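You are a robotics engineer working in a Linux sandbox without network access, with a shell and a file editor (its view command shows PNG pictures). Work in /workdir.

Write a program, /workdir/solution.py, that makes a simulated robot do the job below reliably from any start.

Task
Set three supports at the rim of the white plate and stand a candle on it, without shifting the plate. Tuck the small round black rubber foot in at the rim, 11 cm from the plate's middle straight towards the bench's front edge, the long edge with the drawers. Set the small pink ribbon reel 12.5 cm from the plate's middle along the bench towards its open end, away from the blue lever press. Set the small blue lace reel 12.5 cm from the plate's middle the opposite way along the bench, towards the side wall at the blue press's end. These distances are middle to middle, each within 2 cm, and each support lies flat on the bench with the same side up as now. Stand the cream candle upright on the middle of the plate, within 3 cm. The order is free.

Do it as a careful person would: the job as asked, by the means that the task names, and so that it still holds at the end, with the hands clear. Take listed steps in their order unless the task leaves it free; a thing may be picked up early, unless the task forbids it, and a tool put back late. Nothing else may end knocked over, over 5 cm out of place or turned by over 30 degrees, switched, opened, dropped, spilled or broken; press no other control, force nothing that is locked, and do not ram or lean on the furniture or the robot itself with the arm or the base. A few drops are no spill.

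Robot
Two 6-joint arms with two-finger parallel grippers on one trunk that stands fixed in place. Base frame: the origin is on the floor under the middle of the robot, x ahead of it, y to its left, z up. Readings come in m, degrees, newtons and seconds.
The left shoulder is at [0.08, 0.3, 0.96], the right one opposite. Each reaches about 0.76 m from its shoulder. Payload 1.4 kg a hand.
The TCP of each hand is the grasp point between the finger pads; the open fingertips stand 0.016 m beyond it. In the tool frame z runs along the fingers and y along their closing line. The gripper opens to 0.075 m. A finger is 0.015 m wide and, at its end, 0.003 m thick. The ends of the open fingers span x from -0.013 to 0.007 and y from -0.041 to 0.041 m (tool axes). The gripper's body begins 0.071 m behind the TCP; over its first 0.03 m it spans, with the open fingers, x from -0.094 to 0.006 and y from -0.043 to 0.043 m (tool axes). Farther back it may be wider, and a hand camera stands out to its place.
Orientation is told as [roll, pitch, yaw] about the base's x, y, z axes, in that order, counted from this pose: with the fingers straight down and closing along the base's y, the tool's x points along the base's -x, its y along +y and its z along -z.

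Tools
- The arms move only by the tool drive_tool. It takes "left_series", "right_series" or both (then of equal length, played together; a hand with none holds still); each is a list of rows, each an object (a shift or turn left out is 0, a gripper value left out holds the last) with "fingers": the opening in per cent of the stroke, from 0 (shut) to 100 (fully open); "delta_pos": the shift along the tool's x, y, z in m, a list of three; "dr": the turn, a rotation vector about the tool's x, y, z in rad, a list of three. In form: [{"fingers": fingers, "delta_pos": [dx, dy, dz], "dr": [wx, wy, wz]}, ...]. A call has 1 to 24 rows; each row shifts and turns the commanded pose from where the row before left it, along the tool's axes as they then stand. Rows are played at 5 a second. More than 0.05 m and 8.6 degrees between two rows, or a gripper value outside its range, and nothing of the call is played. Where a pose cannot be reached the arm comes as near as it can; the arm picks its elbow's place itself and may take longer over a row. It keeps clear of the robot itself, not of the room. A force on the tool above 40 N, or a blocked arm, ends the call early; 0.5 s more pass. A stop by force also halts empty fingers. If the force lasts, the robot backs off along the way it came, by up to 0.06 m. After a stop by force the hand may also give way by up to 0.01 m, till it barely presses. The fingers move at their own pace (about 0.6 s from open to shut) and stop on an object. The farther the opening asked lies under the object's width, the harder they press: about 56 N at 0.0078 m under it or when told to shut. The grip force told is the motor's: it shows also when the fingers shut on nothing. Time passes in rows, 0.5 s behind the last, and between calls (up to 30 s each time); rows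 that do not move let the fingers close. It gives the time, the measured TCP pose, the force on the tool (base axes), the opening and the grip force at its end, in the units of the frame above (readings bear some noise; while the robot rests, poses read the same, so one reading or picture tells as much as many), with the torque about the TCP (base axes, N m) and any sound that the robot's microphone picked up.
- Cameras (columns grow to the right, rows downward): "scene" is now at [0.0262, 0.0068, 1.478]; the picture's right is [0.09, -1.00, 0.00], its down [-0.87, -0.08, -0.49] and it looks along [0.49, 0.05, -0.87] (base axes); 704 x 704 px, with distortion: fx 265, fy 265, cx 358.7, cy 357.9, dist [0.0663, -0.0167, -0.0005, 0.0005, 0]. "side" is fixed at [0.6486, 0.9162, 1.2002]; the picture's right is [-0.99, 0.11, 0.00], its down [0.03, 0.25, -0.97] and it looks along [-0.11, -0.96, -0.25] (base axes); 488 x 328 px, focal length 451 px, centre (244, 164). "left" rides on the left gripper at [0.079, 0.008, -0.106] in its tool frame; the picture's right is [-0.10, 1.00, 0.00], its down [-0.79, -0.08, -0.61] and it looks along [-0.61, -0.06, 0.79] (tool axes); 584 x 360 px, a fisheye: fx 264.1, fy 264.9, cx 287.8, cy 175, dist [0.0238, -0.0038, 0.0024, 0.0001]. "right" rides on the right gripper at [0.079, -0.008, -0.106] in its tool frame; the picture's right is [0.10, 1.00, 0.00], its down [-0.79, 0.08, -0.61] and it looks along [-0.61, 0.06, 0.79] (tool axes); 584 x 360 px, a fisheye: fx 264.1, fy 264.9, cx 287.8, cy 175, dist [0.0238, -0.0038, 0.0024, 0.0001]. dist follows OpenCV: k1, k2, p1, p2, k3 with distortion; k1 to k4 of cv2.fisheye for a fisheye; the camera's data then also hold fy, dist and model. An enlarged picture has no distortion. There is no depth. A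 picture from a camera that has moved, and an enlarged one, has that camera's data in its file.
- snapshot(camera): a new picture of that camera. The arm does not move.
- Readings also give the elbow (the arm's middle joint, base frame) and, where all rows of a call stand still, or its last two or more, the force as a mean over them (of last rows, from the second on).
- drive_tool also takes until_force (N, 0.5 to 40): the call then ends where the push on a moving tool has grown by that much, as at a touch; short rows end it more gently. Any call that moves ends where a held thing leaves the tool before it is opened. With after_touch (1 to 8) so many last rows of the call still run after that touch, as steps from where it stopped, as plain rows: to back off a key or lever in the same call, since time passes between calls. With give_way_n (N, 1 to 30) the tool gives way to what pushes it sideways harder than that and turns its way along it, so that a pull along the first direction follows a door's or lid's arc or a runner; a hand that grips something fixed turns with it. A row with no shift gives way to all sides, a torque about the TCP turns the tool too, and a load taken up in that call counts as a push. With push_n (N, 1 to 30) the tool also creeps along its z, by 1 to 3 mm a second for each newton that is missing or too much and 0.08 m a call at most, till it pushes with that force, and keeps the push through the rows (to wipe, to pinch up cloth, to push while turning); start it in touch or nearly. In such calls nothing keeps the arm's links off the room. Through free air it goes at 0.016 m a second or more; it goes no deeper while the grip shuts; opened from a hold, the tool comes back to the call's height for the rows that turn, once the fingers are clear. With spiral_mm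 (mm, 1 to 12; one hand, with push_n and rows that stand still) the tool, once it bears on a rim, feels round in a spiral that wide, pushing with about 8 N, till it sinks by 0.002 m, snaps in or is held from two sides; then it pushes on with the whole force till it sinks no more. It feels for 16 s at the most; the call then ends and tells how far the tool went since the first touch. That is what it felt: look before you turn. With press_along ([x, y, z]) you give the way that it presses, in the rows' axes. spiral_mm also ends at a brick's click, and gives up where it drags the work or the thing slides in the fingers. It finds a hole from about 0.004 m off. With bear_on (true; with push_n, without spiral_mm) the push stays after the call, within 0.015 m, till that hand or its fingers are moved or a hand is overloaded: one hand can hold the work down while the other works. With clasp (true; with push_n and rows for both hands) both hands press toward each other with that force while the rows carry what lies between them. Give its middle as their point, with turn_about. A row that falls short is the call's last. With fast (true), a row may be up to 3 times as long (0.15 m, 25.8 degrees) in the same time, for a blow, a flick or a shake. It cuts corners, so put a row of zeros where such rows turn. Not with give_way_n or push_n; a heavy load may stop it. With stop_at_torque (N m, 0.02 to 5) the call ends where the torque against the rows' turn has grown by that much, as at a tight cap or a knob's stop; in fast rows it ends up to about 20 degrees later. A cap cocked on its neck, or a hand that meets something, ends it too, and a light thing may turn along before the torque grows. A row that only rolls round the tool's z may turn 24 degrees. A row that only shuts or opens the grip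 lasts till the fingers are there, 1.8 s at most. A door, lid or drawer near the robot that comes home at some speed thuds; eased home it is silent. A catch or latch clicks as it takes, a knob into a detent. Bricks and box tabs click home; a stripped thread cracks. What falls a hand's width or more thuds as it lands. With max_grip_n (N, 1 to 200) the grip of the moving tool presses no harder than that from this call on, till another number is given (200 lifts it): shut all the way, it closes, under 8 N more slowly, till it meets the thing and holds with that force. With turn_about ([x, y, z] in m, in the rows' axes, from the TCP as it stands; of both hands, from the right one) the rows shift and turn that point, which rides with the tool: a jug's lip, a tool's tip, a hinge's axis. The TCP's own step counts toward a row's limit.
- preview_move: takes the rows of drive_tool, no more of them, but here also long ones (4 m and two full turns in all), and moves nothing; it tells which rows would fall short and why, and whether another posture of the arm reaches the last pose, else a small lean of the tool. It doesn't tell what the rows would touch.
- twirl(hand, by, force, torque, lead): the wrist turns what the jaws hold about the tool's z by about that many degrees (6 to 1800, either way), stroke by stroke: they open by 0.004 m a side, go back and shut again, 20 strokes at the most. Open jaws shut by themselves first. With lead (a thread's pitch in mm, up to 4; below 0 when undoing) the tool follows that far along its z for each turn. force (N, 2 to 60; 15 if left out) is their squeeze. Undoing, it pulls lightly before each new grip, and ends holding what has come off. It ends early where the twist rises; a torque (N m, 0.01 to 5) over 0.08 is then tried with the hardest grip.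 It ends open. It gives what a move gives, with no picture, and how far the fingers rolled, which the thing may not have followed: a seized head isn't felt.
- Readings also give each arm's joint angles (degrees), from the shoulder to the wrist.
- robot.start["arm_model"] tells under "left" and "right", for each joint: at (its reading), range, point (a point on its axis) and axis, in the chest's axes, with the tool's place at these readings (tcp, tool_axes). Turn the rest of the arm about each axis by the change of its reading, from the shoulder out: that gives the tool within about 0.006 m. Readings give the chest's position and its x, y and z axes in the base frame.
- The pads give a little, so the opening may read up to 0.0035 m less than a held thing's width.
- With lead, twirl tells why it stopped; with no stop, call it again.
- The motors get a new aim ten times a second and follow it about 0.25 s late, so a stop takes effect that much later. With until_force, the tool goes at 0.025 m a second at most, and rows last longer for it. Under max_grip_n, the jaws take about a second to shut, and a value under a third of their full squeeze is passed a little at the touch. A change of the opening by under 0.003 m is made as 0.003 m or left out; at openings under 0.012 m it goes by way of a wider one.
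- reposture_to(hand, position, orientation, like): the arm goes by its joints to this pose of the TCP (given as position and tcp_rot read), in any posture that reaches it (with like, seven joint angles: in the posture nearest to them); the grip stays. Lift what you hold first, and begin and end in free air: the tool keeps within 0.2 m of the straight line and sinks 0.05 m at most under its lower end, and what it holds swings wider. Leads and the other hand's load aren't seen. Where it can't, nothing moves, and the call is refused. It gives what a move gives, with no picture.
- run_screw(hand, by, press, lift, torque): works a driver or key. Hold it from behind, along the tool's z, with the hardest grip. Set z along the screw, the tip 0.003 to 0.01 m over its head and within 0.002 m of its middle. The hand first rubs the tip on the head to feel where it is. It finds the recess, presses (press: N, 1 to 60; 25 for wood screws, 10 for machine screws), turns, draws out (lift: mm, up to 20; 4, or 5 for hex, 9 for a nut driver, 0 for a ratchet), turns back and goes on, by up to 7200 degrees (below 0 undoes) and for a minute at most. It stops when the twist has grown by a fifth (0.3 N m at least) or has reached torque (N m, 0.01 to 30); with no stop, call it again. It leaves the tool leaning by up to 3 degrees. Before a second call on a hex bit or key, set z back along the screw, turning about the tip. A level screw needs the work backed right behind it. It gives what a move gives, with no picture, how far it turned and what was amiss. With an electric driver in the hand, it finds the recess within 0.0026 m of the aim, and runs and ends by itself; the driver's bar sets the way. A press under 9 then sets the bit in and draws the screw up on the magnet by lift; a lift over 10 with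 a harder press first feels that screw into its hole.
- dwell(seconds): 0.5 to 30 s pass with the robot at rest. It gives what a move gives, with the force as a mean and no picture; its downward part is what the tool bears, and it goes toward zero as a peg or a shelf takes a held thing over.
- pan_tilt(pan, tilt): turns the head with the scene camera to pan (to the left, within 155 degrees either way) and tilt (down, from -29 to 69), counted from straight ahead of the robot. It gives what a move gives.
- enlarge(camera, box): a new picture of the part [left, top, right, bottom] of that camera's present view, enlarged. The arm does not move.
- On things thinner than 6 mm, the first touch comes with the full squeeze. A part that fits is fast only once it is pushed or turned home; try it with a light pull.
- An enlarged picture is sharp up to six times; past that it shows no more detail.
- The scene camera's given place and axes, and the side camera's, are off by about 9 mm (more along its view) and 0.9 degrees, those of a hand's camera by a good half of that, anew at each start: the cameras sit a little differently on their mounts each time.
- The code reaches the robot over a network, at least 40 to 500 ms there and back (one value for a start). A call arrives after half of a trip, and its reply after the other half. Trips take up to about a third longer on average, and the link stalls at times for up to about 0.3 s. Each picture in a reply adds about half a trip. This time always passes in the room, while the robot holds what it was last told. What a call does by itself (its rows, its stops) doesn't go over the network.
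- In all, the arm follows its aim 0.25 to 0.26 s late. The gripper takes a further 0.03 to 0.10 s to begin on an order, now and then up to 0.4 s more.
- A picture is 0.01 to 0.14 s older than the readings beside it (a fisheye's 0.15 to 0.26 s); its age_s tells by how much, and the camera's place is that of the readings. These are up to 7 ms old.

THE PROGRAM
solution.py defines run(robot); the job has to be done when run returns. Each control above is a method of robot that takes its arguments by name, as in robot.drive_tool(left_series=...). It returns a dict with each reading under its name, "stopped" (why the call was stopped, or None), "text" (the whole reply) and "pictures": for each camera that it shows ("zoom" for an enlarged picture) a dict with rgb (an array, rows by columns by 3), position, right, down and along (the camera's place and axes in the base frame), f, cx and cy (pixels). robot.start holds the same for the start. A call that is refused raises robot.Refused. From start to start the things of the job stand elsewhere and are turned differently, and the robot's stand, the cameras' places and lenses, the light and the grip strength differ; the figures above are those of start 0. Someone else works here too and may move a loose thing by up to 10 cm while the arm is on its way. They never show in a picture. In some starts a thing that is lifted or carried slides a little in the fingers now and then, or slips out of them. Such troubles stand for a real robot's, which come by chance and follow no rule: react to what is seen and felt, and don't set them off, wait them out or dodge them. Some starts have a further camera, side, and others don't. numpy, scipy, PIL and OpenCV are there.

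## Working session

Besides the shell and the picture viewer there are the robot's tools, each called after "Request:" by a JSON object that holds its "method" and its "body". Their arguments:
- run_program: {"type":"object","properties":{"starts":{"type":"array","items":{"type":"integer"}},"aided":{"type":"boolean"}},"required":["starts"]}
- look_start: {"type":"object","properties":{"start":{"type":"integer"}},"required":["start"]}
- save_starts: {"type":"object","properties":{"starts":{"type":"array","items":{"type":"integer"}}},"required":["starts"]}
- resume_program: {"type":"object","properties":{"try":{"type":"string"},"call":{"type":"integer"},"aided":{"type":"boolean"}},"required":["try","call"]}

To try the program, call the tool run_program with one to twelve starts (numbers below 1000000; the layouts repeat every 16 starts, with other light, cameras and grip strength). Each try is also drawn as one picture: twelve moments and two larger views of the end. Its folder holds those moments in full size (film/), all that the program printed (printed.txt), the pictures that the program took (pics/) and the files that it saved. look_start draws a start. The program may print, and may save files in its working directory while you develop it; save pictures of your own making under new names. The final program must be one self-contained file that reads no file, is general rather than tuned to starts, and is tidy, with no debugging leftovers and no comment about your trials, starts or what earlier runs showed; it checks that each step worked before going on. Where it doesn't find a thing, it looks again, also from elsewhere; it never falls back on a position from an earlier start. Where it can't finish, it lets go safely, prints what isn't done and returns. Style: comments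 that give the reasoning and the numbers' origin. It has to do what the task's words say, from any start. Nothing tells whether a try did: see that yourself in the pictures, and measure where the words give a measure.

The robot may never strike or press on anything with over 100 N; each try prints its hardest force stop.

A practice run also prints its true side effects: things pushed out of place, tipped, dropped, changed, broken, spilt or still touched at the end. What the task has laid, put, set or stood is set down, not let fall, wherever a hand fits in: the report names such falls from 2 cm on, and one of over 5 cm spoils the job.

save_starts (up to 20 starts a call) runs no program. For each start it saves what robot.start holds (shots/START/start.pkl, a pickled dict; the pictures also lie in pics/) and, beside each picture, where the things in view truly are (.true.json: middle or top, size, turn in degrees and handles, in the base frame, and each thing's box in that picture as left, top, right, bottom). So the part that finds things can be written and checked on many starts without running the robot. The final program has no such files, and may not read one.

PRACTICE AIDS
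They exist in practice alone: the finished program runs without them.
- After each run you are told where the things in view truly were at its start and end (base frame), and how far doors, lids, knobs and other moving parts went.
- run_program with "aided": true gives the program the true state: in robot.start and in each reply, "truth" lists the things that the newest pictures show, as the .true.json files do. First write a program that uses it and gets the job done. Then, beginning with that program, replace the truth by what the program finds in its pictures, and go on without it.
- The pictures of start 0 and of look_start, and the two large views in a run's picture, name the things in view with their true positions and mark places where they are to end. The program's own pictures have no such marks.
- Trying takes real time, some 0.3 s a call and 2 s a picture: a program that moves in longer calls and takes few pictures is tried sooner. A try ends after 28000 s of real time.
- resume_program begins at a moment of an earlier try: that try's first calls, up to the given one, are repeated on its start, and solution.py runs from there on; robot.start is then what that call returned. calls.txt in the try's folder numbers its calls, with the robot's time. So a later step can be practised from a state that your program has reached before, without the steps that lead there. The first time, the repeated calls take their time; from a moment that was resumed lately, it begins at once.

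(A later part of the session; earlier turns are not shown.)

```bash
cd /workdir; python3 -c "
import json,pickle,glob
for s in range(16):
    d={}
    for f in glob.glob(f'shots/{s}/pics/*.true.json'):
        for t in json.load(open(f))['things']:
            d.setdefault(t['name'],t)
    st=pickle.load(open(f'shots/{s}/start.pkl','rb'))
    print('---',s,list(st['pictures']),st['head pan, tilt'],st['left_position'],st['right_position'],st['left_tcp_rot'],st['right_tcp_rot'], st['chest position'])
    for n in ['plate','candle','ribbon reel','lace reel','rubber foot','bench front edge','bench top']:
        t=d.get(n)
        print('  ',n, {k:v for k,v in t.items() if k in('centre','top','size','yaw','tilt','foot_top_z')} if t else None)
    print('   others',[(n,t.get('centre')) for n,t in d.items() if n not in ['plate','candle','ribbon reel','lace reel','rubber foot','bench front edge','bench top']])
"
```

```text
--- 0 ['scene', 'right', 'left', 'side'] [5.4, 60.4] [0.398, 0.3015, 0.8862] [0.3522, -0.507, 0.887] [-0.3, -0.3, 0.0] [-0.4, -0.5, -0.2] [0.0001, 0.0001, 0.9601]
   plate {'centre': [0.651, 0.044, 0.872], 'size': [0.21, 0.21, 0.024], 'yaw': -90.0, 'tilt': 0, 'foot_top_z': [0.86, 0.884]}
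   candle {'centre': [0.564, 0.415, 0.91], 'size': [0.048, 0.048, 0.1], 'yaw': 48.0, 'tilt': 0, 'foot_top_z': [0.86, 0.96]}
   ribbon reel {'centre': [0.468, 0.344, 0.87], 'size': [0.032, 0.032, 0.02], 'yaw': 111.0, 'tilt': 0, 'foot_top_z': [0.86, 0.88]}
   lace reel {'centre': [0.479, -0.097, 0.87], 'size': [0.032, 0.032, 0.02], 'yaw': 155.0, 'tilt': 0, 'foot_top_z': [0.86, 0.88]}
   rubber foot {'centre': [0.575, -0.382, 0.864], 'size': [0.022, 0.022, 0.009], 'yaw': 122.0, 'tilt': 0, 'foot_top_z': [0.86, 0.869]}
   bench front edge {'top': [0.505, -0.282, 0.86], 'size': [1.545, 0.23], 'yaw': -90.0}
   bench top {'top': [0.905, -0.282, 0.86], 'size': [1.565, 0.52], 'yaw': -90.0}
   others [('battery tester test button', [0.488, -0.519, 0.877]), ('battery tester', [0.503, -0.499, 0.902]), ('battery tester contact arm', [0.518, -0.464, 0.956]), ('laundry soap bar', [0.46, -0.359, 0.877]), ('left bench drawer', [0.572, 0.224, 0.721]), ('checked tea towel', [0.522, -0.802, 0.861]), ('rolled socks', [0.686, -0.57, 0.883]), ('middle bench drawer', [0.572, -0.282, 0.722]), ('rechargeable battery', [0.708, -0.44, 0.871])]
--- 1 ['scene', 'right', 'left', 'side'] [9.3, 49.0] [0.3993, 0.3009, 0.8862] [0.3977, -0.2994, 0.8856] [-0.3, -0.6, 0.0] [-0.3, -0.3, 0.5] [-0.0, -0.0001, 0.9601]
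   plate {'centre': [0.618, -0.012, 0.872], 'size': [0.21, 0.21, 0.024], 'yaw': -90.0, 'tilt': 0, 'foot_top_z': [0.86, 0.884]}
   candle {'centre': [0.539, 0.259, 0.91], 'size': [0.048, 0.048, 0.1], 'yaw': 32.0, 'tilt': 0, 'foot_top_z': [0.86, 0.96]}
   ribbon reel {'centre': [0.515, 0.384, 0.87], 'size': [0.032, 0.032, 0.02], 'yaw': 44.0, 'tilt': 0, 'foot_top_z': [0.86, 0.88]}
   lace reel {'centre': [0.514, -0.215, 0.87], 'size': [0.032, 0.032, 0.02], 'yaw': 44.0, 'tilt': 0, 'foot_top_z': [0.86, 0.88]}
   rubber foot {'centre': [0.547, -0.262, 0.864], 'size': [0.022, 0.022, 0.009], 'yaw': 175.0, 'tilt': 0, 'foot_top_z': [0.86, 0.869]}
   bench front edge {'top': [0.455, -0.332, 0.86], 'size': [1.545, 0.23], 'yaw': -90.0}
   bench top {'top': [0.855, -0.332, 0.86], 'size': [1.565, 0.52], 'yaw': -90.0}
   others [('laundry soap bar', [0.41, -0.391, 0.877]), ('middle bench drawer', [0.522, -0.332, 0.722]), ('battery tester contact arm', [0.468, -0.496, 0.956]), ('left bench drawer', [0.522, 0.174, 0.721]), ('battery tester', [0.453, -0.531, 0.902]), ('battery tester test button', [0.438, -0.551, 0.877]), ('rechargeable battery', [0.663, -0.406, 0.871])]
--- 2 ['scene', 'right', 'left', 'side'] [3.6, 51.0] [0.3059, 0.3024, 0.8857] [0.3256, -0.5381, 0.887] [0.3, -0.2, 0.1] [-0.7, -0.2, -0.1] [-0.0001, 0.0001, 0.96]
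   plate {'centre': [0.665, -0.051, 0.872], 'size': [0.21, 0.21, 0.024], 'yaw': -90.0, 'tilt': 0, 'foot_top_z': [0.86, 0.884]}
   candle {'centre': [0.493, 0.368, 0.91], 'size': [0.048, 0.048, 0.1], 'yaw': -170.0, 'tilt': 0, 'foot_top_z': [0.86, 0.96]}
   ribbon reel {'centre': [0.442, 0.273, 0.87], 'size': [0.032, 0.032, 0.02], 'yaw': 168.0, 'tilt': 0, 'foot_top_z': [0.86, 0.88]}
   lace reel {'centre': [0.407, -0.152, 0.87], 'size': [0.032, 0.032, 0.02], 'yaw': 50.0, 'tilt': 0, 'foot_top_z': [0.86, 0.88]}
   rubber foot {'centre': [0.547, -0.365, 0.864], 'size': [0.022, 0.022, 0.009], 'yaw': 90.0, 'tilt': 0, 'foot_top_z': [0.86, 0.869]}
   bench front edge {'top': [0.505, -0.332, 0.86], 'size': [1.545, 0.23], 'yaw': -90.0}
   bench top {'top': [0.905, -0.332, 0.86], 'size': [1.565, 0.52], 'yaw': -90.0}
   others [('battery tester test button', [0.488, -0.555, 0.877]), ('battery tester', [0.503, -0.535, 0.902]), ('laundry soap bar', [0.46, -0.395, 0.877]), ('battery tester contact arm', [0.518, -0.5, 0.956]), ('left bench drawer', [0.572, 0.174, 0.721]), ('middle bench drawer', [0.572, -0.332, 0.722]), ('rolled socks', [0.686, -0.62, 0.883]), ('checked tea towel', [0.522, -0.852, 0.861]), ('rechargeable battery', [0.708, -0.49, 0.871])]
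--- 3 ['scene', 'right', 'left', 'side'] [10.3, 43.4] [0.3982, 0.3003, 0.8871] [0.3657, -0.4877, 0.8884] [-0.5, -0.4, 0.0] [-0.8, -0.2, -0.2] [0.0001, -0.0, 0.96]
   plate {'centre': [0.677, 0.104, 0.872], 'size': [0.21, 0.21, 0.024], 'yaw': -90.0, 'tilt': 0, 'foot_top_z': [0.86, 0.884]}
   candle {'centre': [0.484, 0.456, 0.91], 'size': [0.048, 0.048, 0.1], 'yaw': 158.0, 'tilt': 0, 'foot_top_z': [0.86, 0.96]}
   ribbon reel {'centre': [0.412, 0.37, 0.87], 'size': [0.032, 0.032, 0.02], 'yaw': -99.0, 'tilt': 0, 'foot_top_z': [0.86, 0.88]}
   lace reel {'centre': [0.495, -0.118, 0.87], 'size': [0.032, 0.032, 0.02], 'yaw': 23.0, 'tilt': 0, 'foot_top_z': [0.86, 0.88]}
   rubber foot {'centre': [0.564, -0.333, 0.864], 'size': [0.022, 0.022, 0.009], 'yaw': 141.0, 'tilt': 0, 'foot_top_z': [0.86, 0.869]}
   bench front edge {'top': [0.505, -0.182, 0.86], 'size': [1.545, 0.23], 'yaw': -90.0}
   bench top {'top': [0.905, -0.182, 0.86], 'size': [1.565, 0.52], 'yaw': -90.0}
   others [('battery tester', [0.503, -0.495, 0.902]), ('laundry soap bar', [0.46, -0.355, 0.877]), ('battery tester contact arm', [0.518, -0.46, 0.956]), ('left bench drawer', [0.572, 0.324, 0.721]), ('checked tea towel', [0.522, -0.702, 0.861]), ('rolled socks', [0.686, -0.47, 0.883]), ('right bench drawer', [0.572, -0.689, 0.721]), ('press stud', [0.69, -0.608, 0.866])]
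--- 4 ['scene', 'right', 'left', 'side'] [10.7, 59.7] [0.3076, 0.3023, 0.886] [0.3131, -0.55, 0.8869] [0.4, -0.4, 0.0] [-0.6, -0.1, 0.4] [0.0001, 0.0, 0.96]
   plate {'centre': [0.549, -0.087, 0.872], 'size': [0.21, 0.21, 0.024], 'yaw': -90.0, 'tilt': 0, 'foot_top_z': [0.86, 0.884]}
   candle {'centre': [0.512, 0.277, 0.91], 'size': [0.048, 0.048, 0.1], 'yaw': -40.0, 'tilt': 0, 'foot_top_z': [0.86, 0.96]}
   ribbon reel {'centre': [0.524, 0.35, 0.87], 'size': [0.032, 0.032, 0.02], 'yaw': 141.0, 'tilt': 0, 'foot_top_z': [0.86, 0.88]}
   lace reel {'centre': [0.337, -0.239, 0.87], 'size': [0.032, 0.032, 0.02], 'yaw': -97.0, 'tilt': 0, 'foot_top_z': [0.86, 0.88]}
   rubber foot {'centre': [0.481, -0.308, 0.864], 'size': [0.022, 0.022, 0.009], 'yaw': 112.0, 'tilt': 0, 'foot_top_z': [0.86, 0.869]}
   bench front edge {'top': [0.405, -0.282, 0.86], 'size': [1.545, 0.23], 'yaw': -90.0}
   bench top {'top': [0.805, -0.282, 0.86], 'size': [1.565, 0.52], 'yaw': -90.0}
   others [('battery tester test button', [0.388, -0.543, 0.877]), ('battery tester', [0.403, -0.523, 0.902]), ('battery tester contact arm', [0.418, -0.488, 0.956]), ('laundry soap bar', [0.357, -0.391, 0.877]), ('left bench drawer', [0.472, 0.224, 0.721]), ('rolled socks', [0.586, -0.57, 0.883]), ('checked tea towel', [0.422, -0.802, 0.861]), ('rechargeable battery', [0.608, -0.44, 0.871]), ('right bench drawer', [0.472, -0.789, 0.721])]
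--- 5 ['scene', 'right', 'left', 'side'] [6.4, 45.1] [0.3072, 0.2997, 0.8868] [0.2636, -0.4763, 0.8897] [-0.5, -0.4, 0.0] [-0.9, -0.7, 0.0] [0.0, -0.0001, 0.9598]
   plate {'centre': [0.548, -0.012, 0.872], 'size': [0.21, 0.21, 0.024], 'yaw': -90.0, 'tilt': 0, 'foot_top_z': [0.86, 0.884]}
   candle {'centre': [0.448, 0.219, 0.91], 'size': [0.048, 0.048, 0.1], 'yaw': -68.0, 'tilt': 0, 'foot_top_z': [0.86, 0.96]}
   ribbon reel {'centre': [0.423, 0.363, 0.87], 'size': [0.032, 0.032, 0.02], 'yaw': 116.0, 'tilt': 0, 'foot_top_z': [0.86, 0.88]}
   lace reel {'centre': [0.442, -0.255, 0.87], 'size': [0.032, 0.032, 0.02], 'yaw': 144.0, 'tilt': 0, 'foot_top_z': [0.86, 0.88]}
   rubber foot {'centre': [0.496, -0.344, 0.864], 'size': [0.022, 0.022, 0.009], 'yaw': 171.0, 'tilt': 0, 'foot_top_z': [0.86, 0.869]}
   bench front edge {'top': [0.405, -0.382, 0.86], 'size': [1.545, 0.23], 'yaw': -90.0}
   bench top {'top': [0.805, -0.382, 0.86], 'size': [1.565, 0.52], 'yaw': -90.0}
   others [('laundry soap bar', [0.36, -0.43, 0.877]), ('battery tester contact arm', [0.418, -0.535, 0.956]), ('battery tester', [0.403, -0.57, 0.902]), ('middle bench drawer', [0.472, -0.382, 0.722]), ('left bench drawer', [0.472, 0.124, 0.721]), ('rechargeable battery', [0.613, -0.456, 0.871]), ('battery tray', [0.64, -0.5, 0.87])]
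--- 6 ['scene', 'right', 'left', 'side'] [0.5, 42.7] [0.305, 0.2995, 0.8858] [0.3082, -0.552, 0.8876] [0.1, 0.1, -0.5] [-0.2, 0.1, -0.1] [-0.0001, -0.0001, 0.9599]
   plate {'centre': [0.615, -0.054, 0.872], 'size': [0.21, 0.21, 0.024], 'yaw': -90.0, 'tilt': 0, 'foot_top_z': [0.86, 0.884]}
   candle {'centre': [0.506, 0.34, 0.91], 'size': [0.048, 0.048, 0.1], 'yaw': -120.0, 'tilt': 0, 'foot_top_z': [0.86, 0.96]}
   ribbon reel {'centre': [0.427, 0.227, 0.87], 'size': [0.032, 0.032, 0.02], 'yaw': 46.0, 'tilt': 0, 'foot_top_z': [0.86, 0.88]}
   lace reel {'centre': [0.438, -0.333, 0.87], 'size': [0.032, 0.032, 0.02], 'yaw': 122.0, 'tilt': 0, 'foot_top_z': [0.86, 0.88]}
   rubber foot {'centre': [0.524, -0.375, 0.864], 'size': [0.022, 0.022, 0.009], 'yaw': 156.0, 'tilt': 0, 'foot_top_z': [0.86, 0.869]}
   bench front edge {'top': [0.455, -0.432, 0.86], 'size': [1.545, 0.23], 'yaw': -90.0}
   bench top {'top': [0.855, -0.432, 0.86], 'size': [1.565, 0.52], 'yaw': -90.0}
   others [('laundry soap bar', [0.41, -0.52, 0.877]), ('battery tester contact arm', [0.468, -0.625, 0.956]), ('battery tester', [0.453, -0.66, 0.902]), ('middle bench drawer', [0.522, -0.432, 0.722]), ('left bench drawer', [0.522, 0.074, 0.721]), ('rechargeable battery', [0.658, -0.59, 0.871]), ('rolled socks', [0.636, -0.72, 0.883])]
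--- 7 ['scene', 'right', 'left', 'side'] [2.6, 64.0] [0.3063, 0.2995, 0.8859] [0.259, -0.5945, 0.8894] [0.3, -0.3, -0.6] [-0.6, -0.8, -0.1] [-0.0001, 0.0002, 0.96]
   plate {'centre': [0.558, -0.176, 0.872], 'size': [0.21, 0.21, 0.024], 'yaw': -90.0, 'tilt': 0, 'foot_top_z': [0.86, 0.884]}
   candle {'centre': [0.481, 0.255, 0.91], 'size': [0.048, 0.048, 0.1], 'yaw': 64.0, 'tilt': 0, 'foot_top_z': [0.86, 0.96]}
   ribbon reel {'centre': [0.412, 0.099, 0.87], 'size': [0.032, 0.032, 0.02], 'yaw': 108.0, 'tilt': 0, 'foot_top_z': [0.86, 0.88]}
   lace reel {'centre': [0.447, -0.34, 0.87], 'size': [0.032, 0.032, 0.02], 'yaw': 92.0, 'tilt': 0, 'foot_top_z': [0.86, 0.88]}
   rubber foot {'centre': [0.452, -0.438, 0.864], 'size': [0.022, 0.022, 0.009], 'yaw': 14.0, 'tilt': 0, 'foot_top_z': [0.86, 0.869]}
   bench front edge {'top': [0.405, -0.332, 0.86], 'size': [1.545, 0.23], 'yaw': -90.0}
   bench top {'top': [0.805, -0.332, 0.86], 'size': [1.565, 0.52], 'yaw': -90.0}
   others [('laundry soap bar', [0.36, -0.505, 0.877]), ('battery tester', [0.403, -0.645, 0.902]), ('battery tester contact arm', [0.418, -0.61, 0.956]), ('left bench drawer', [0.472, 0.174, 0.721]), ('checked tea towel', [0.422, -0.852, 0.861]), ('rolled socks', [0.586, -0.62, 0.883]), ('rechargeable battery', [0.608, -0.49, 0.871]), ('right bench drawer', [0.472, -0.839, 0.721]), ('press stud', [0.59, -0.758, 0.866])]
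--- 8 ['scene', 'right', 'left', 'side'] [1.9, 57.4] [0.3937, 0.3023, 0.8897] [0.3987, -0.2996, 0.8855] [0.3, 0.9, 0.0] [-0.4, -0.4, 0.5] [-0.0001, 0.0001, 0.9599]
   plate {'centre': [0.664, -0.04, 0.872], 'size': [0.21, 0.21, 0.024], 'yaw': -90.0, 'tilt': 0, 'foot_top_z': [0.86, 0.884]}
   candle {'centre': [0.566, 0.345, 0.91], 'size': [0.048, 0.048, 0.1], 'yaw': -59.0, 'tilt': 0, 'foot_top_z': [0.86, 0.96]}
   ribbon reel {'centre': [0.576, 0.267, 0.87], 'size': [0.032, 0.032, 0.02], 'yaw': 92.0, 'tilt': 0, 'foot_top_z': [0.86, 0.88]}
   lace reel {'centre': [0.439, -0.334, 0.87], 'size': [0.032, 0.032, 0.02], 'yaw': -166.0, 'tilt': 0, 'foot_top_z': [0.86, 0.88]}
   rubber foot {'centre': [0.585, -0.31, 0.864], 'size': [0.022, 0.022, 0.009], 'yaw': 158.0, 'tilt': 0, 'foot_top_z': [0.86, 0.869]}
   bench front edge {'top': [0.505, -0.332, 0.86], 'size': [1.545, 0.23], 'yaw': -90.0}
   bench top {'top': [0.905, -0.332, 0.86], 'size': [1.565, 0.52], 'yaw': -90.0}
   others [('laundry soap bar', [0.46, -0.432, 0.877]), ('middle bench drawer', [0.572, -0.332, 0.722]), ('battery tester contact arm', [0.518, -0.537, 0.956]), ('left bench drawer', [0.572, 0.174, 0.721]), ('battery tester', [0.503, -0.572, 0.902]), ('battery tester test button', [0.488, -0.592, 0.877]), ('rechargeable battery', [0.713, -0.406, 0.871])]
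--- 9 ['scene', 'right', 'left', 'side'] [7.1, 55.0] [0.3982, 0.2991, 0.8866] [0.3061, -0.5564, 0.8858] [0.2, -0.3, -0.5] [-0.6, -0.2, -0.3] [-0.0, 0.0001, 0.96]
   plate {'centre': [0.598, -0.098, 0.872], 'size': [0.21, 0.21, 0.024], 'yaw': -90.0, 'tilt': 0, 'foot_top_z': [0.86, 0.884]}
   candle {'centre': [0.53, 0.314, 0.91], 'size': [0.048, 0.048, 0.1], 'yaw': 69.0, 'tilt': 0, 'foot_top_z': [0.86, 0.96]}
   ribbon reel {'centre': [0.39, 0.169, 0.87], 'size': [0.032, 0.032, 0.02], 'yaw': 45.0, 'tilt': 0, 'foot_top_z': [0.86, 0.88]}
   lace reel {'centre': [0.448, -0.191, 0.87], 'size': [0.032, 0.032, 0.02], 'yaw': -50.0, 'tilt': 0, 'foot_top_z': [0.86, 0.88]}
   rubber foot {'centre': [0.529, -0.304, 0.864], 'size': [0.022, 0.022, 0.009], 'yaw': -80.0, 'tilt': 0, 'foot_top_z': [0.86, 0.869]}
   bench front edge {'top': [0.455, -0.332, 0.86], 'size': [1.545, 0.23], 'yaw': -90.0}
   bench top {'top': [0.855, -0.332, 0.86], 'size': [1.565, 0.52], 'yaw': -90.0}
   others [('battery tester test button', [0.438, -0.591, 0.877]), ('battery tester', [0.453, -0.571, 0.902]), ('laundry soap bar', [0.41, -0.431, 0.877]), ('battery tester contact arm', [0.468, -0.536, 0.956]), ('left bench drawer', [0.522, 0.174, 0.721]), ('checked tea towel', [0.472, -0.852, 0.861]), ('rolled socks', [0.636, -0.62, 0.883]), ('middle bench drawer', [0.522, -0.332, 0.722]), ('rechargeable battery', [0.658, -0.49, 0.871])]
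--- 10 ['scene', 'right', 'left', 'side'] [6.5, 50.7] [0.3976, 0.3011, 0.8869] [0.3519, -0.5074, 0.8879] [0.4, -0.2, -0.3] [-0.8, -0.2, -0.2] [-0.0, -0.0001, 0.96]
   plate {'centre': [0.648, 0.075, 0.872], 'size': [0.21, 0.21, 0.024], 'yaw': -90.0, 'tilt': 0, 'foot_top_z': [0.86, 0.884]}
   candle {'centre': [0.62, 0.386, 0.91], 'size': [0.048, 0.048, 0.1], 'yaw': 131.0, 'tilt': 0, 'foot_top_z': [0.86, 0.96]}
   ribbon reel {'centre': [0.481, 0.309, 0.87], 'size': [0.032, 0.032, 0.02], 'yaw': -122.0, 'tilt': 0, 'foot_top_z': [0.86, 0.88]}
   lace reel {'centre': [0.606, -0.205, 0.87], 'size': [0.032, 0.032, 0.02], 'yaw': 31.0, 'tilt': 0, 'foot_top_z': [0.86, 0.88]}
   rubber foot {'centre': [0.549, -0.303, 0.864], 'size': [0.022, 0.022, 0.009], 'yaw': -29.0, 'tilt': 0, 'foot_top_z': [0.86, 0.869]}
   bench front edge {'top': [0.505, -0.332, 0.86], 'size': [1.545, 0.23], 'yaw': -90.0}
   bench top {'top': [0.905, -0.332, 0.86], 'size': [1.565, 0.52], 'yaw': -90.0}
   others [('battery tester test button', [0.488, -0.511, 0.877]), ('battery tester', [0.503, -0.491, 0.902]), ('battery tester contact arm', [0.518, -0.456, 0.956]), ('laundry soap bar', [0.46, -0.351, 0.877]), ('left bench drawer', [0.572, 0.174, 0.721]), ('middle bench drawer', [0.572, -0.332, 0.722]), ('rolled socks', [0.686, -0.62, 0.883]), ('rechargeable battery', [0.708, -0.49, 0.871])]
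--- 11 ['scene', 'right', 'left', 'side'] [8.4, 47.0] [0.397, 0.2976, 0.8865] [0.2859, -0.4436, 0.8839] [-0.4, -0.1, -0.5] [0.4, 0.5, -0.2] [0.0, -0.0002, 0.9599]
   plate {'centre': [0.575, 0.036, 0.872], 'size': [0.21, 0.21, 0.024], 'yaw': -90.0, 'tilt': 0, 'foot_top_z': [0.86, 0.884]}
   candle {'centre': [0.448, 0.394, 0.91], 'size': [0.048, 0.048, 0.1], 'yaw': -171.0, 'tilt': 0, 'foot_top_z': [0.86, 0.96]}
   ribbon reel {'centre': [0.401, 0.237, 0.87], 'size': [0.032, 0.032, 0.02], 'yaw': -124.0, 'tilt': 0, 'foot_top_z': [0.86, 0.88]}
   lace reel {'centre': [0.528, -0.141, 0.87], 'size': [0.032, 0.032, 0.02], 'yaw': 109.0, 'tilt': 0, 'foot_top_z': [0.86, 0.88]}
   rubber foot {'centre': [0.491, -0.292, 0.864], 'size': [0.022, 0.022, 0.009], 'yaw': -21.0, 'tilt': 0, 'foot_top_z': [0.86, 0.869]}
   bench front edge {'top': [0.405, -0.332, 0.86], 'size': [1.545, 0.23], 'yaw': -90.0}
   bench top {'top': [0.805, -0.332, 0.86], 'size': [1.565, 0.52], 'yaw': -90.0}
   others [('laundry soap bar', [0.36, -0.36, 0.877]), ('battery tester', [0.403, -0.5, 0.902]), ('battery tester contact arm', [0.418, -0.465, 0.956]), ('left bench drawer', [0.472, 0.174, 0.721]), ('middle bench drawer', [0.472, -0.332, 0.722]), ('rechargeable battery', [0.608, -0.49, 0.871]), ('rolled socks', [0.586, -0.62, 0.883])]
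--- 12 ['scene', 'right', 'left', 'side'] [3.1, 44.5] [0.3981, 0.2993, 0.887] [0.2987, -0.5643, 0.8897] [0.3, -0.3, -0.6] [-0.7, -0.3, -0.1] [0.0001, -0.0002, 0.96]
   plate {'centre': [0.666, -0.109, 0.872], 'size': [0.21, 0.21, 0.024], 'yaw': -90.0, 'tilt': 0, 'foot_top_z': [0.86, 0.884]}
   candle {'centre': [0.547, 0.339, 0.91], 'size': [0.048, 0.048, 0.1], 'yaw': -106.0, 'tilt': 0, 'foot_top_z': [0.86, 0.96]}
   ribbon reel {'centre': [0.55, 0.136, 0.87], 'size': [0.032, 0.032, 0.02], 'yaw': 121.0, 'tilt': 0, 'foot_top_z': [0.86, 0.88]}
   lace reel {'centre': [0.483, -0.384, 0.87], 'size': [0.032, 0.032, 0.02], 'yaw': -4.0, 'tilt': 0, 'foot_top_z': [0.86, 0.88]}
   rubber foot {'centre': [0.547, -0.267, 0.864], 'size': [0.022, 0.022, 0.009], 'yaw': 38.0, 'tilt': 0, 'foot_top_z': [0.86, 0.869]}
   bench front edge {'top': [0.505, -0.332, 0.86], 'size': [1.545, 0.23], 'yaw': -90.0}
   bench top {'top': [0.905, -0.332, 0.86], 'size': [1.565, 0.52], 'yaw': -90.0}
   others [('laundry soap bar', [0.432, -0.47, 0.877]), ('battery tester test button', [0.46, -0.63, 0.877]), ('battery tester', [0.475, -0.61, 0.902]), ('battery tester contact arm', [0.49, -0.575, 0.956]), ('left bench drawer', [0.572, 0.174, 0.721]), ('checked tea towel', [0.522, -0.852, 0.861]), ('middle bench drawer', [0.572, -0.332, 0.722]), ('rolled socks', [0.686, -0.62, 0.883]), ('rechargeable battery', [0.708, -0.49, 0.871])]
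--- 13 ['scene', 'right', 'left', 'side'] [6.8, 54.1] [0.3969, 0.3032, 0.8869] [0.3264, -0.5358, 0.8892] [0.5, 0.0, 0.0] [-0.1, -0.5, 0.5] [0.0, 0.0, 0.9602]
   plate {'centre': [0.641, -0.052, 0.872], 'size': [0.21, 0.21, 0.024], 'yaw': -90.0, 'tilt': 0, 'foot_top_z': [0.86, 0.884]}
   candle {'centre': [0.552, 0.316, 0.91], 'size': [0.048, 0.048, 0.1], 'yaw': -53.0, 'tilt': 0, 'foot_top_z': [0.86, 0.96]}
   ribbon reel {'centre': [0.466, 0.33, 0.87], 'size': [0.032, 0.032, 0.02], 'yaw': 129.0, 'tilt': 0, 'foot_top_z': [0.86, 0.88]}
   lace reel {'centre': [0.471, -0.126, 0.87], 'size': [0.032, 0.032, 0.02], 'yaw': -138.0, 'tilt': 0, 'foot_top_z': [0.86, 0.88]}
   rubber foot {'centre': [0.546, -0.4, 0.864], 'size': [0.022, 0.022, 0.009], 'yaw': 76.0, 'tilt': 0, 'foot_top_z': [0.86, 0.869]}
   bench front edge {'top': [0.455, -0.282, 0.86], 'size': [1.545, 0.23], 'yaw': -90.0}
   bench top {'top': [0.855, -0.282, 0.86], 'size': [1.565, 0.52], 'yaw': -90.0}
   others [('battery tester test button', [0.438, -0.552, 0.877]), ('battery tester', [0.453, -0.532, 0.902]), ('battery tester contact arm', [0.468, -0.497, 0.956]), ('laundry soap bar', [0.41, -0.392, 0.877]), ('left bench drawer', [0.522, 0.224, 0.721]), ('checked tea towel', [0.472, -0.802, 0.861]), ('rolled socks', [0.636, -0.57, 0.883]), ('rechargeable battery', [0.658, -0.44, 0.871]), ('middle bench drawer', [0.522, -0.282, 0.722])]
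--- 14 ['scene', 'right', 'left', 'side'] [4.6, 57.0] [0.3963, 0.2976, 0.8874] [0.3074, -0.2999, 0.8844] [-0.2, 0.3, -0.6] [-0.3, -0.5, 0.4] [0.0, 0.0002, 0.96]
   plate {'centre': [0.639, -0.007, 0.872], 'size': [0.21, 0.21, 0.024], 'yaw': -90.0, 'tilt': 0, 'foot_top_z': [0.86, 0.884]}
   candle {'centre': [0.504, 0.433, 0.91], 'size': [0.048, 0.048, 0.1], 'yaw': 147.0, 'tilt': 0, 'foot_top_z': [0.86, 0.96]}
   ribbon reel {'centre': [0.45, 0.26, 0.87], 'size': [0.032, 0.032, 0.02], 'yaw': 111.0, 'tilt': 0, 'foot_top_z': [0.86, 0.88]}
   lace reel {'centre': [0.474, -0.325, 0.87], 'size': [0.032, 0.032, 0.02], 'yaw': -117.0, 'tilt': 0, 'foot_top_z': [0.86, 0.88]}
   rubber foot {'centre': [0.542, -0.352, 0.864], 'size': [0.022, 0.022, 0.009], 'yaw': 88.0, 'tilt': 0, 'foot_top_z': [0.86, 0.869]}
   bench front edge {'top': [0.455, -0.332, 0.86], 'size': [1.545, 0.23], 'yaw': -90.0}
   bench top {'top': [0.855, -0.332, 0.86], 'size': [1.565, 0.52], 'yaw': -90.0}
   others [('laundry soap bar', [0.41, -0.35, 0.877]), ('battery tester contact arm', [0.468, -0.455, 0.956]), ('left bench drawer', [0.522, 0.174, 0.721]), ('battery tester test button', [0.438, -0.51, 0.877]), ('battery tester', [0.453, -0.49, 0.902]), ('middle bench drawer', [0.522, -0.332, 0.722]), ('rechargeable battery', [0.663, -0.406, 0.871])]
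--- 15 ['scene', 'right', 'left', 'side'] [1.4, 43.3] [0.3971, 0.2975, 0.8862] [0.2917, -0.5708, 0.8902] [-0.5, -0.1, -0.6] [-0.4, -0.6, -0.2] [-0.0, 0.0, 0.9597]
   plate {'centre': [0.633, -0.133, 0.872], 'size': [0.21, 0.21, 0.024], 'yaw': -90.0, 'tilt': 0, 'foot_top_z': [0.86, 0.884]}
   candle {'centre': [0.548, 0.214, 0.91], 'size': [0.048, 0.048, 0.1], 'yaw': -56.0, 'tilt': 0, 'foot_top_z': [0.86, 0.96]}
   ribbon reel {'centre': [0.481, 0.13, 0.87], 'size': [0.032, 0.032, 0.02], 'yaw': -143.0, 'tilt': 0, 'foot_top_z': [0.86, 0.88]}
   lace reel {'centre': [0.371, -0.18, 0.87], 'size': [0.032, 0.032, 0.02], 'yaw': -176.0, 'tilt': 0, 'foot_top_z': [0.86, 0.88]}
   rubber foot {'centre': [0.537, -0.34, 0.864], 'size': [0.022, 0.022, 0.009], 'yaw': -90.0, 'tilt': 0, 'foot_top_z': [0.86, 0.869]}
   bench front edge {'top': [0.455, -0.382, 0.86], 'size': [1.545, 0.23], 'yaw': -90.0}
   bench top {'top': [0.855, -0.382, 0.86], 'size': [1.565, 0.52], 'yaw': -90.0}
   others [('battery tester test button', [0.438, -0.606, 0.877]), ('battery tester', [0.453, -0.586, 0.902]), ('laundry soap bar', [0.41, -0.446, 0.877]), ('battery tester contact arm', [0.468, -0.551, 0.956]), ('left bench drawer', [0.522, 0.124, 0.721]), ('middle bench drawer', [0.522, -0.382, 0.722]), ('rolled socks', [0.636, -0.67, 0.883]), ('rechargeable battery', [0.658, -0.54, 0.871]), ('checked tea towel', [0.472, -0.902, 0.861])]
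```

```bash
cd /workdir; mkdir -p my; python3 -c "
import pickle,cv2,numpy as np
for g in range(4):
    ims=[]
    for s in range(4*g,4*g+4):
        st=pickle.load(open(f'shots/{s}/start.pkl','rb'))
        im=st['pictures']['scene']['rgb'][90:450,100:704,::-1]
        im=cv2.resize(im,None,fx=1.6,fy=1.6,interpolation=cv2.INTER_CUBIC)
        cv2.putText(im,str(s),(10,30),0,1,(0,0,255),2)
        ims.append(im)
    cv2.imwrite(f'my/sheet{g}.png',np.vstack([np.hstack(ims[:2]),np.hstack(ims[2:])]))
"
```

```text
(no output)
```

View /workdir/my/sheet0.png

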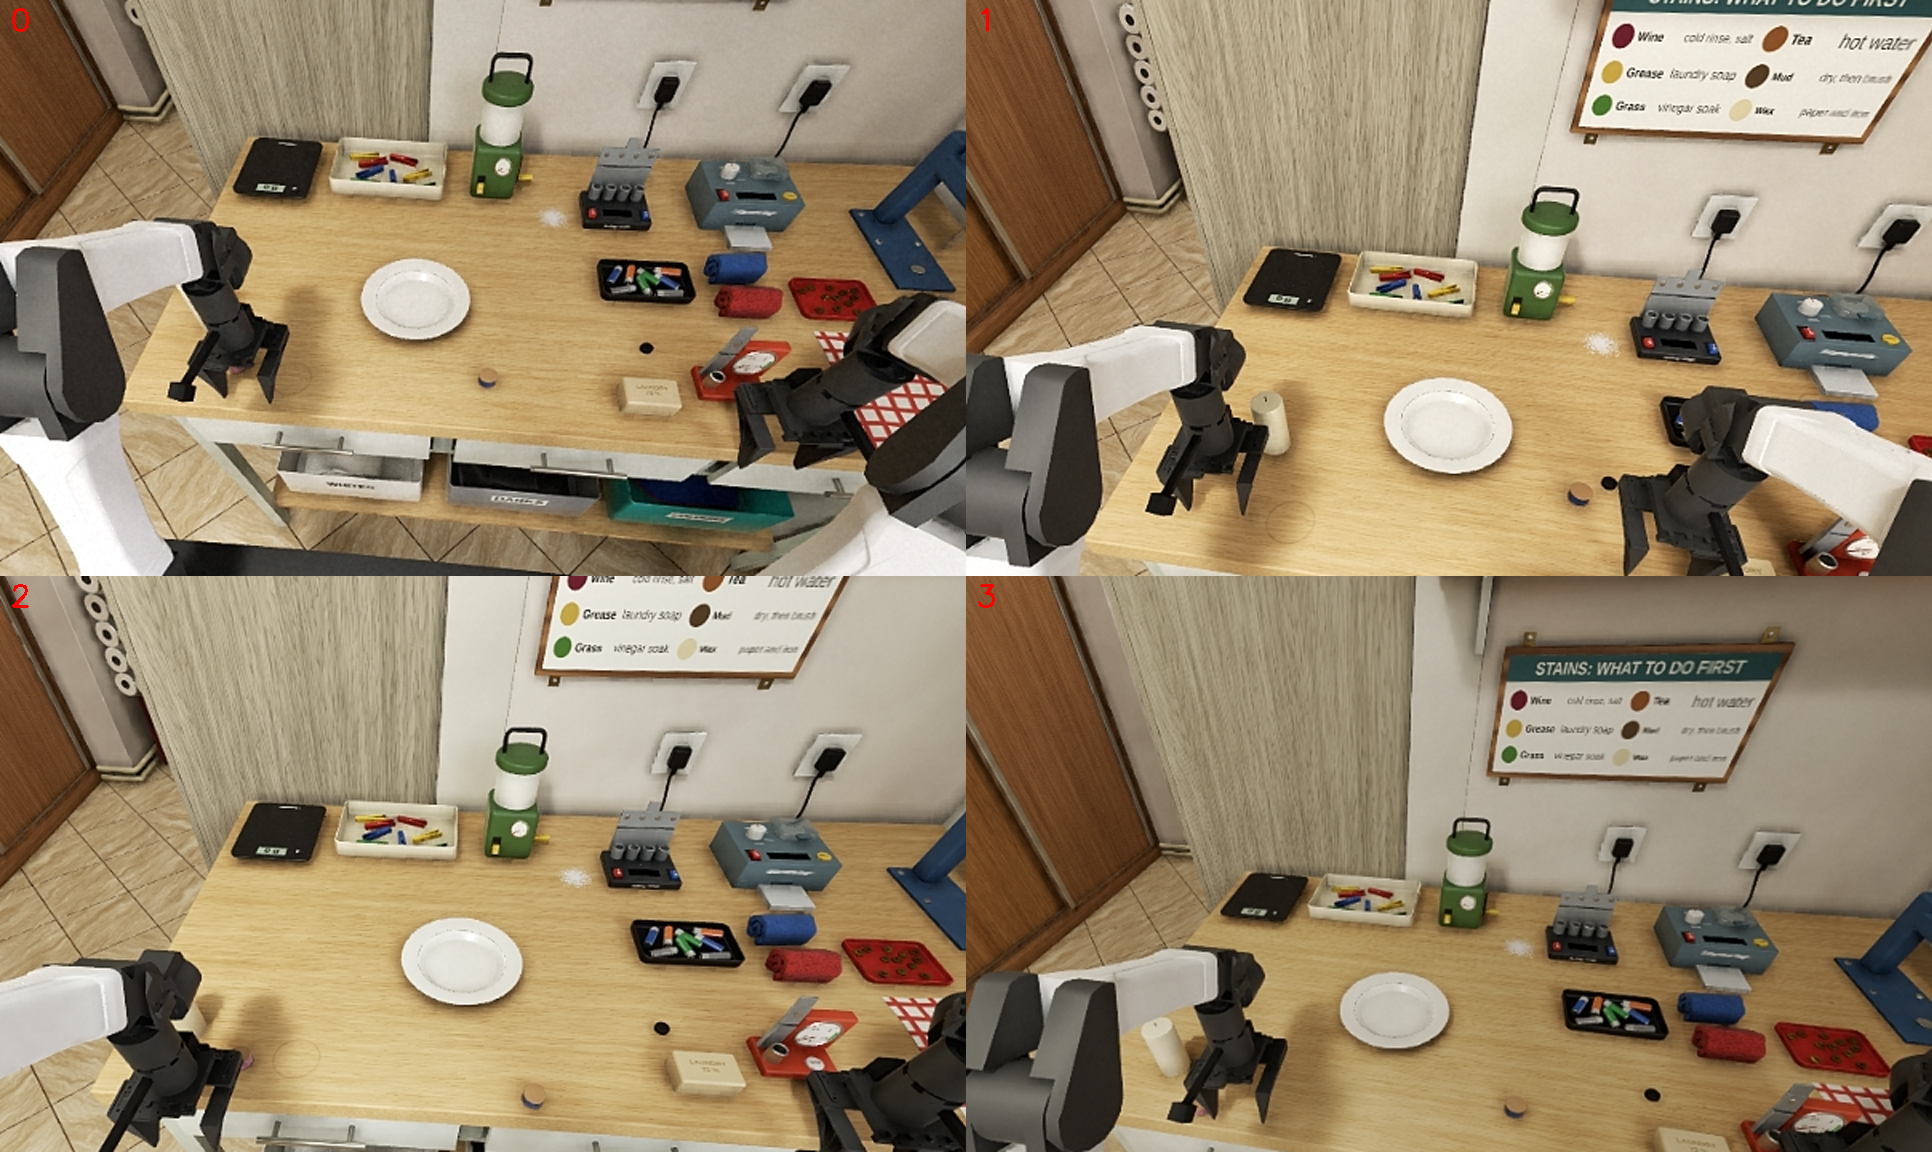

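View /workdir/my/sheet1.png

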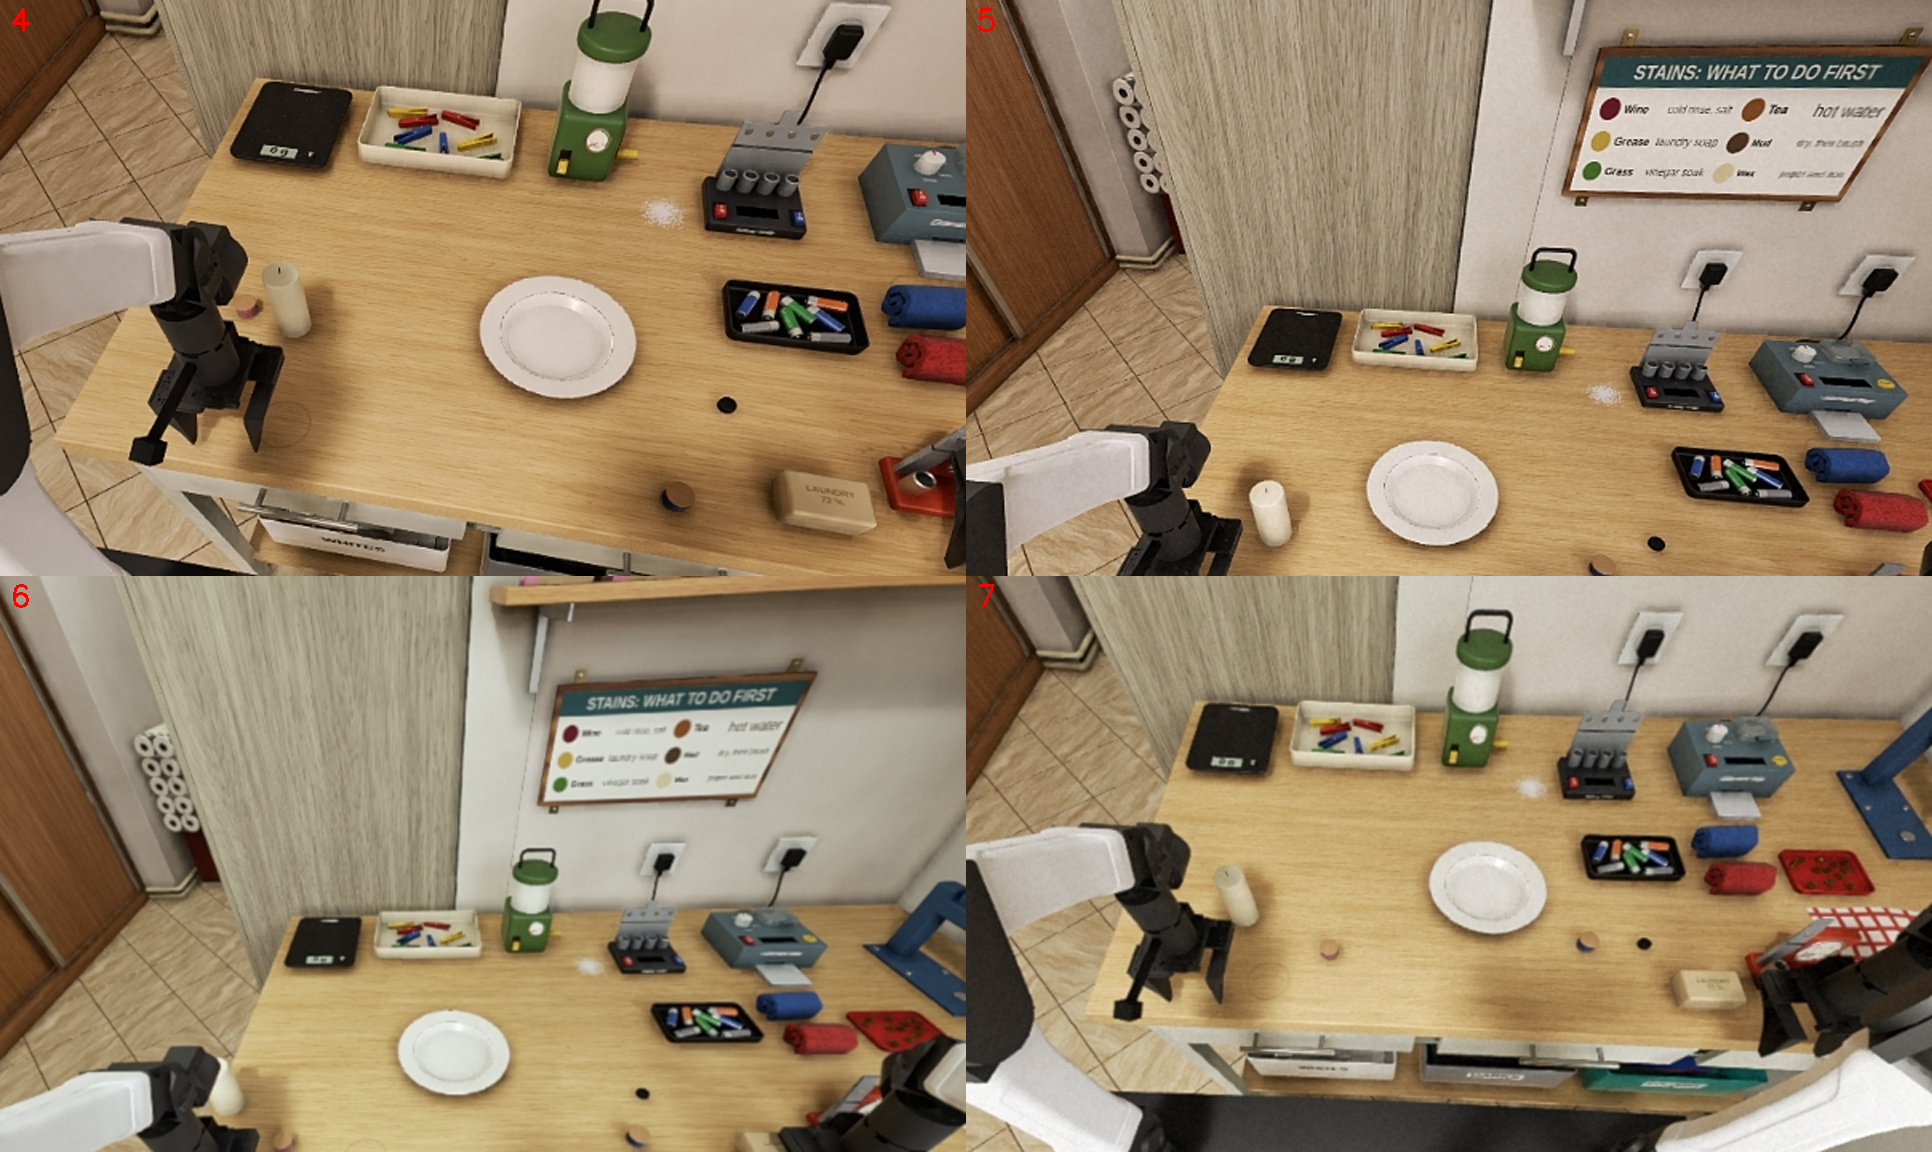

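```bash
cd /workdir; python3 -c "
import pickle,cv2,numpy as np
ims=[]
for s in range(16):
    st=pickle.load(open(f'shots/{s}/start.pkl','rb'))
    for c,p in st['pictures'].items():
        print(s,c,p['rgb'].shape,round(p['f'],1),p['cx'],p['cy'],p.get('model'),np.round(p['position'],3))
for s in [0,1,3,4,6,8]:
    st=pickle.load(open(f'shots/{s}/start.pkl','rb'))
    row=[cv2.resize(st['pictures'][c]['rgb'][:,:,::-1],(584,360)) for c in ['left','right','side']]
    ims.append(np.hstack(row))
cv2.imwrite('my/hands.png',np.vstack(ims[:4]))
"
```

```text
0 scene (704, 704, 3) 265.0 358.7 357.9 radial [0.026 0.007 1.478]
0 right (360, 584, 3) 264.1 287.8 175.0 fisheye [ 0.272 -0.514  0.992]
0 left (360, 584, 3) 264.1 287.8 175.0 fisheye [0.318 0.31  0.992]
0 side (328, 488, 3) 450.6 244.0 164.0 None [0.649 0.916 1.2  ]
1 scene (704, 704, 3) 320.9 358.7 357.9 radial [0.039 0.014 1.494]
1 right (360, 584, 3) 264.1 287.8 175.0 fisheye [ 0.317 -0.307  0.991]
1 left (360, 584, 3) 264.1 287.8 175.0 fisheye [0.319 0.31  0.992]
1 side (328, 488, 3) 406.1 244.0 164.0 None [0.806 0.764 1.335]
2 scene (704, 704, 3) 308.0 358.7 357.9 radial [0.038 0.005 1.491]
2 right (360, 584, 3) 264.1 287.8 175.0 fisheye [ 0.247 -0.544  0.993]
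2 left (360, 584, 3) 264.1 287.8 175.0 fisheye [0.227 0.309 0.992]
2 side (328, 488, 3) 450.6 244.0 164.0 None [0.992 0.692 1.42 ]
3 scene (704, 704, 3) 285.2 358.7 357.9 radial [0.044 0.016 1.503]
3 right (360, 584, 3) 264.1 287.8 175.0 fisheye [ 0.286 -0.493  0.994]
3 left (360, 584, 3) 264.1 287.8 175.0 fisheye [0.319 0.309 0.993]
3 side (328, 488, 3) 450.6 244.0 164.0 None [-0.4    0.82   1.471]
4 scene (704, 704, 3) 344.9 358.7 357.9 radial [0.026 0.014 1.479]
4 right (360, 584, 3) 264.1 287.8 175.0 fisheye [ 0.233 -0.557  0.993]
4 left (360, 584, 3) 264.1 287.8 175.0 fisheye [0.227 0.31  0.992]
4 side (328, 488, 3) 367.9 244.0 164.0 None [0.707 0.724 1.399]
5 scene (704, 704, 3) 312.0 358.7 357.9 radial [0.044 0.01  1.5  ]
5 right (360, 584, 3) 264.1 287.8 175.0 fisheye [ 0.182 -0.482  0.995]
5 left (360, 584, 3) 264.1 287.8 175.0 fisheye [0.226 0.309 0.992]
5 side (328, 488, 3) 450.6 244.0 164.0 None [ 0.331 -0.89   1.371]
6 scene (704, 704, 3) 272.9 358.7 357.9 radial [4.600e-02 1.000e-03 1.504e+00]
6 right (360, 584, 3) 264.1 287.8 175.0 fisheye [ 0.228 -0.56   0.994]
6 left (360, 584, 3) 264.1 287.8 175.0 fisheye [0.225 0.308 0.992]
6 side (328, 488, 3) 450.6 244.0 164.0 None [1.117 0.556 1.352]
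7 scene (704, 704, 3) 266.0 358.7 357.9 radial [0.021 0.003 1.474]
7 right (360, 584, 3) 264.1 287.8 175.0 fisheye [ 0.178 -0.601  0.994]
7 left (360, 584, 3) 264.1 287.8 175.0 fisheye [0.226 0.308 0.992]
7 side (328, 488, 3) 450.6 244.0 164.0 None [0.914 0.574 1.403]
8 scene (704, 704, 3) 284.0 358.7 357.9 radial [0.03  0.003 1.482]
8 right (360, 584, 3) 264.1 287.8 175.0 fisheye [ 0.318 -0.308  0.991]
8 left (360, 584, 3) 264.1 287.8 175.0 fisheye [0.315 0.309 0.997]
8 side (328, 488, 3) 450.1 244.0 164.0 None [ 0.955 -0.64   1.37 ]
9 scene (704, 704, 3) 336.7 358.7 357.9 radial [0.033 0.01  1.485]
9 right (360, 584, 3) 264.1 287.8 175.0 fisheye [ 0.225 -0.563  0.992]
9 left (360, 584, 3) 264.1 287.8 175.0 fisheye [0.317 0.308 0.992]
9 side (328, 488, 3) 450.6 244.0 164.0 None [1.025 1.001 1.411]
10 scene (704, 704, 3) 312.9 358.7 357.9 radial [0.038 0.01  1.491]
10 right (360, 584, 3) 264.1 287.8 175.0 fisheye [ 0.272 -0.513  0.994]
10 left (360, 584, 3) 264.1 287.8 175.0 fisheye [0.319 0.309 0.993]
10 side (328, 488, 3) 450.6 244.0 164.0 None [1.204 0.989 1.441]
11 scene (704, 704, 3) 345.3 358.7 357.9 radial [0.041 0.013 1.497]
11 right (360, 584, 3) 264.1 287.8 175.0 fisheye [ 0.207 -0.451  0.99 ]
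11 left (360, 584, 3) 264.1 287.8 175.0 fisheye [0.318 0.307 0.993]
11 side (328, 488, 3) 450.6 244.0 164.0 None [0.942 0.691 1.377]
12 scene (704, 704, 3) 270.0 358.7 357.9 radial [0.045 0.005 1.501]
12 right (360, 584, 3) 264.1 287.8 175.0 fisheye [ 0.219 -0.57   0.996]
12 left (360, 584, 3) 264.1 287.8 175.0 fisheye [0.319 0.307 0.993]
12 side (328, 488, 3) 450.6 244.0 164.0 None [1.188 1.045 1.234]
13 scene (704, 704, 3) 356.6 358.7 357.9 radial [0.034 0.01  1.486]
13 right (360, 584, 3) 264.1 287.8 175.0 fisheye [ 0.245 -0.544  0.994]
13 left (360, 584, 3) 264.1 287.8 175.0 fisheye [0.317 0.311 0.994]
13 side (328, 488, 3) 445.4 244.0 164.0 None [0.774 0.777 1.288]
14 scene (704, 704, 3) 280.6 358.7 357.9 radial [0.031 0.006 1.482]
14 right (360, 584, 3) 264.1 287.8 175.0 fisheye [ 0.226 -0.308  0.99 ]
14 left (360, 584, 3) 264.1 287.8 175.0 fisheye [0.317 0.307 0.994]
14 side (328, 488, 3) 450.6 244.0 164.0 None [1.059 0.731 1.269]
15 scene (704, 704, 3) 286.0 358.7 357.9 radial [0.046 0.002 1.503]
15 right (360, 584, 3) 264.1 287.8 175.0 fisheye [ 0.21  -0.577  0.996]
15 left (360, 584, 3) 264.1 287.8 175.0 fisheye [0.317 0.308 0.992]
15 side (328, 488, 3) 450.6 244.0 164.0 None [0.703 0.738 1.329]
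```

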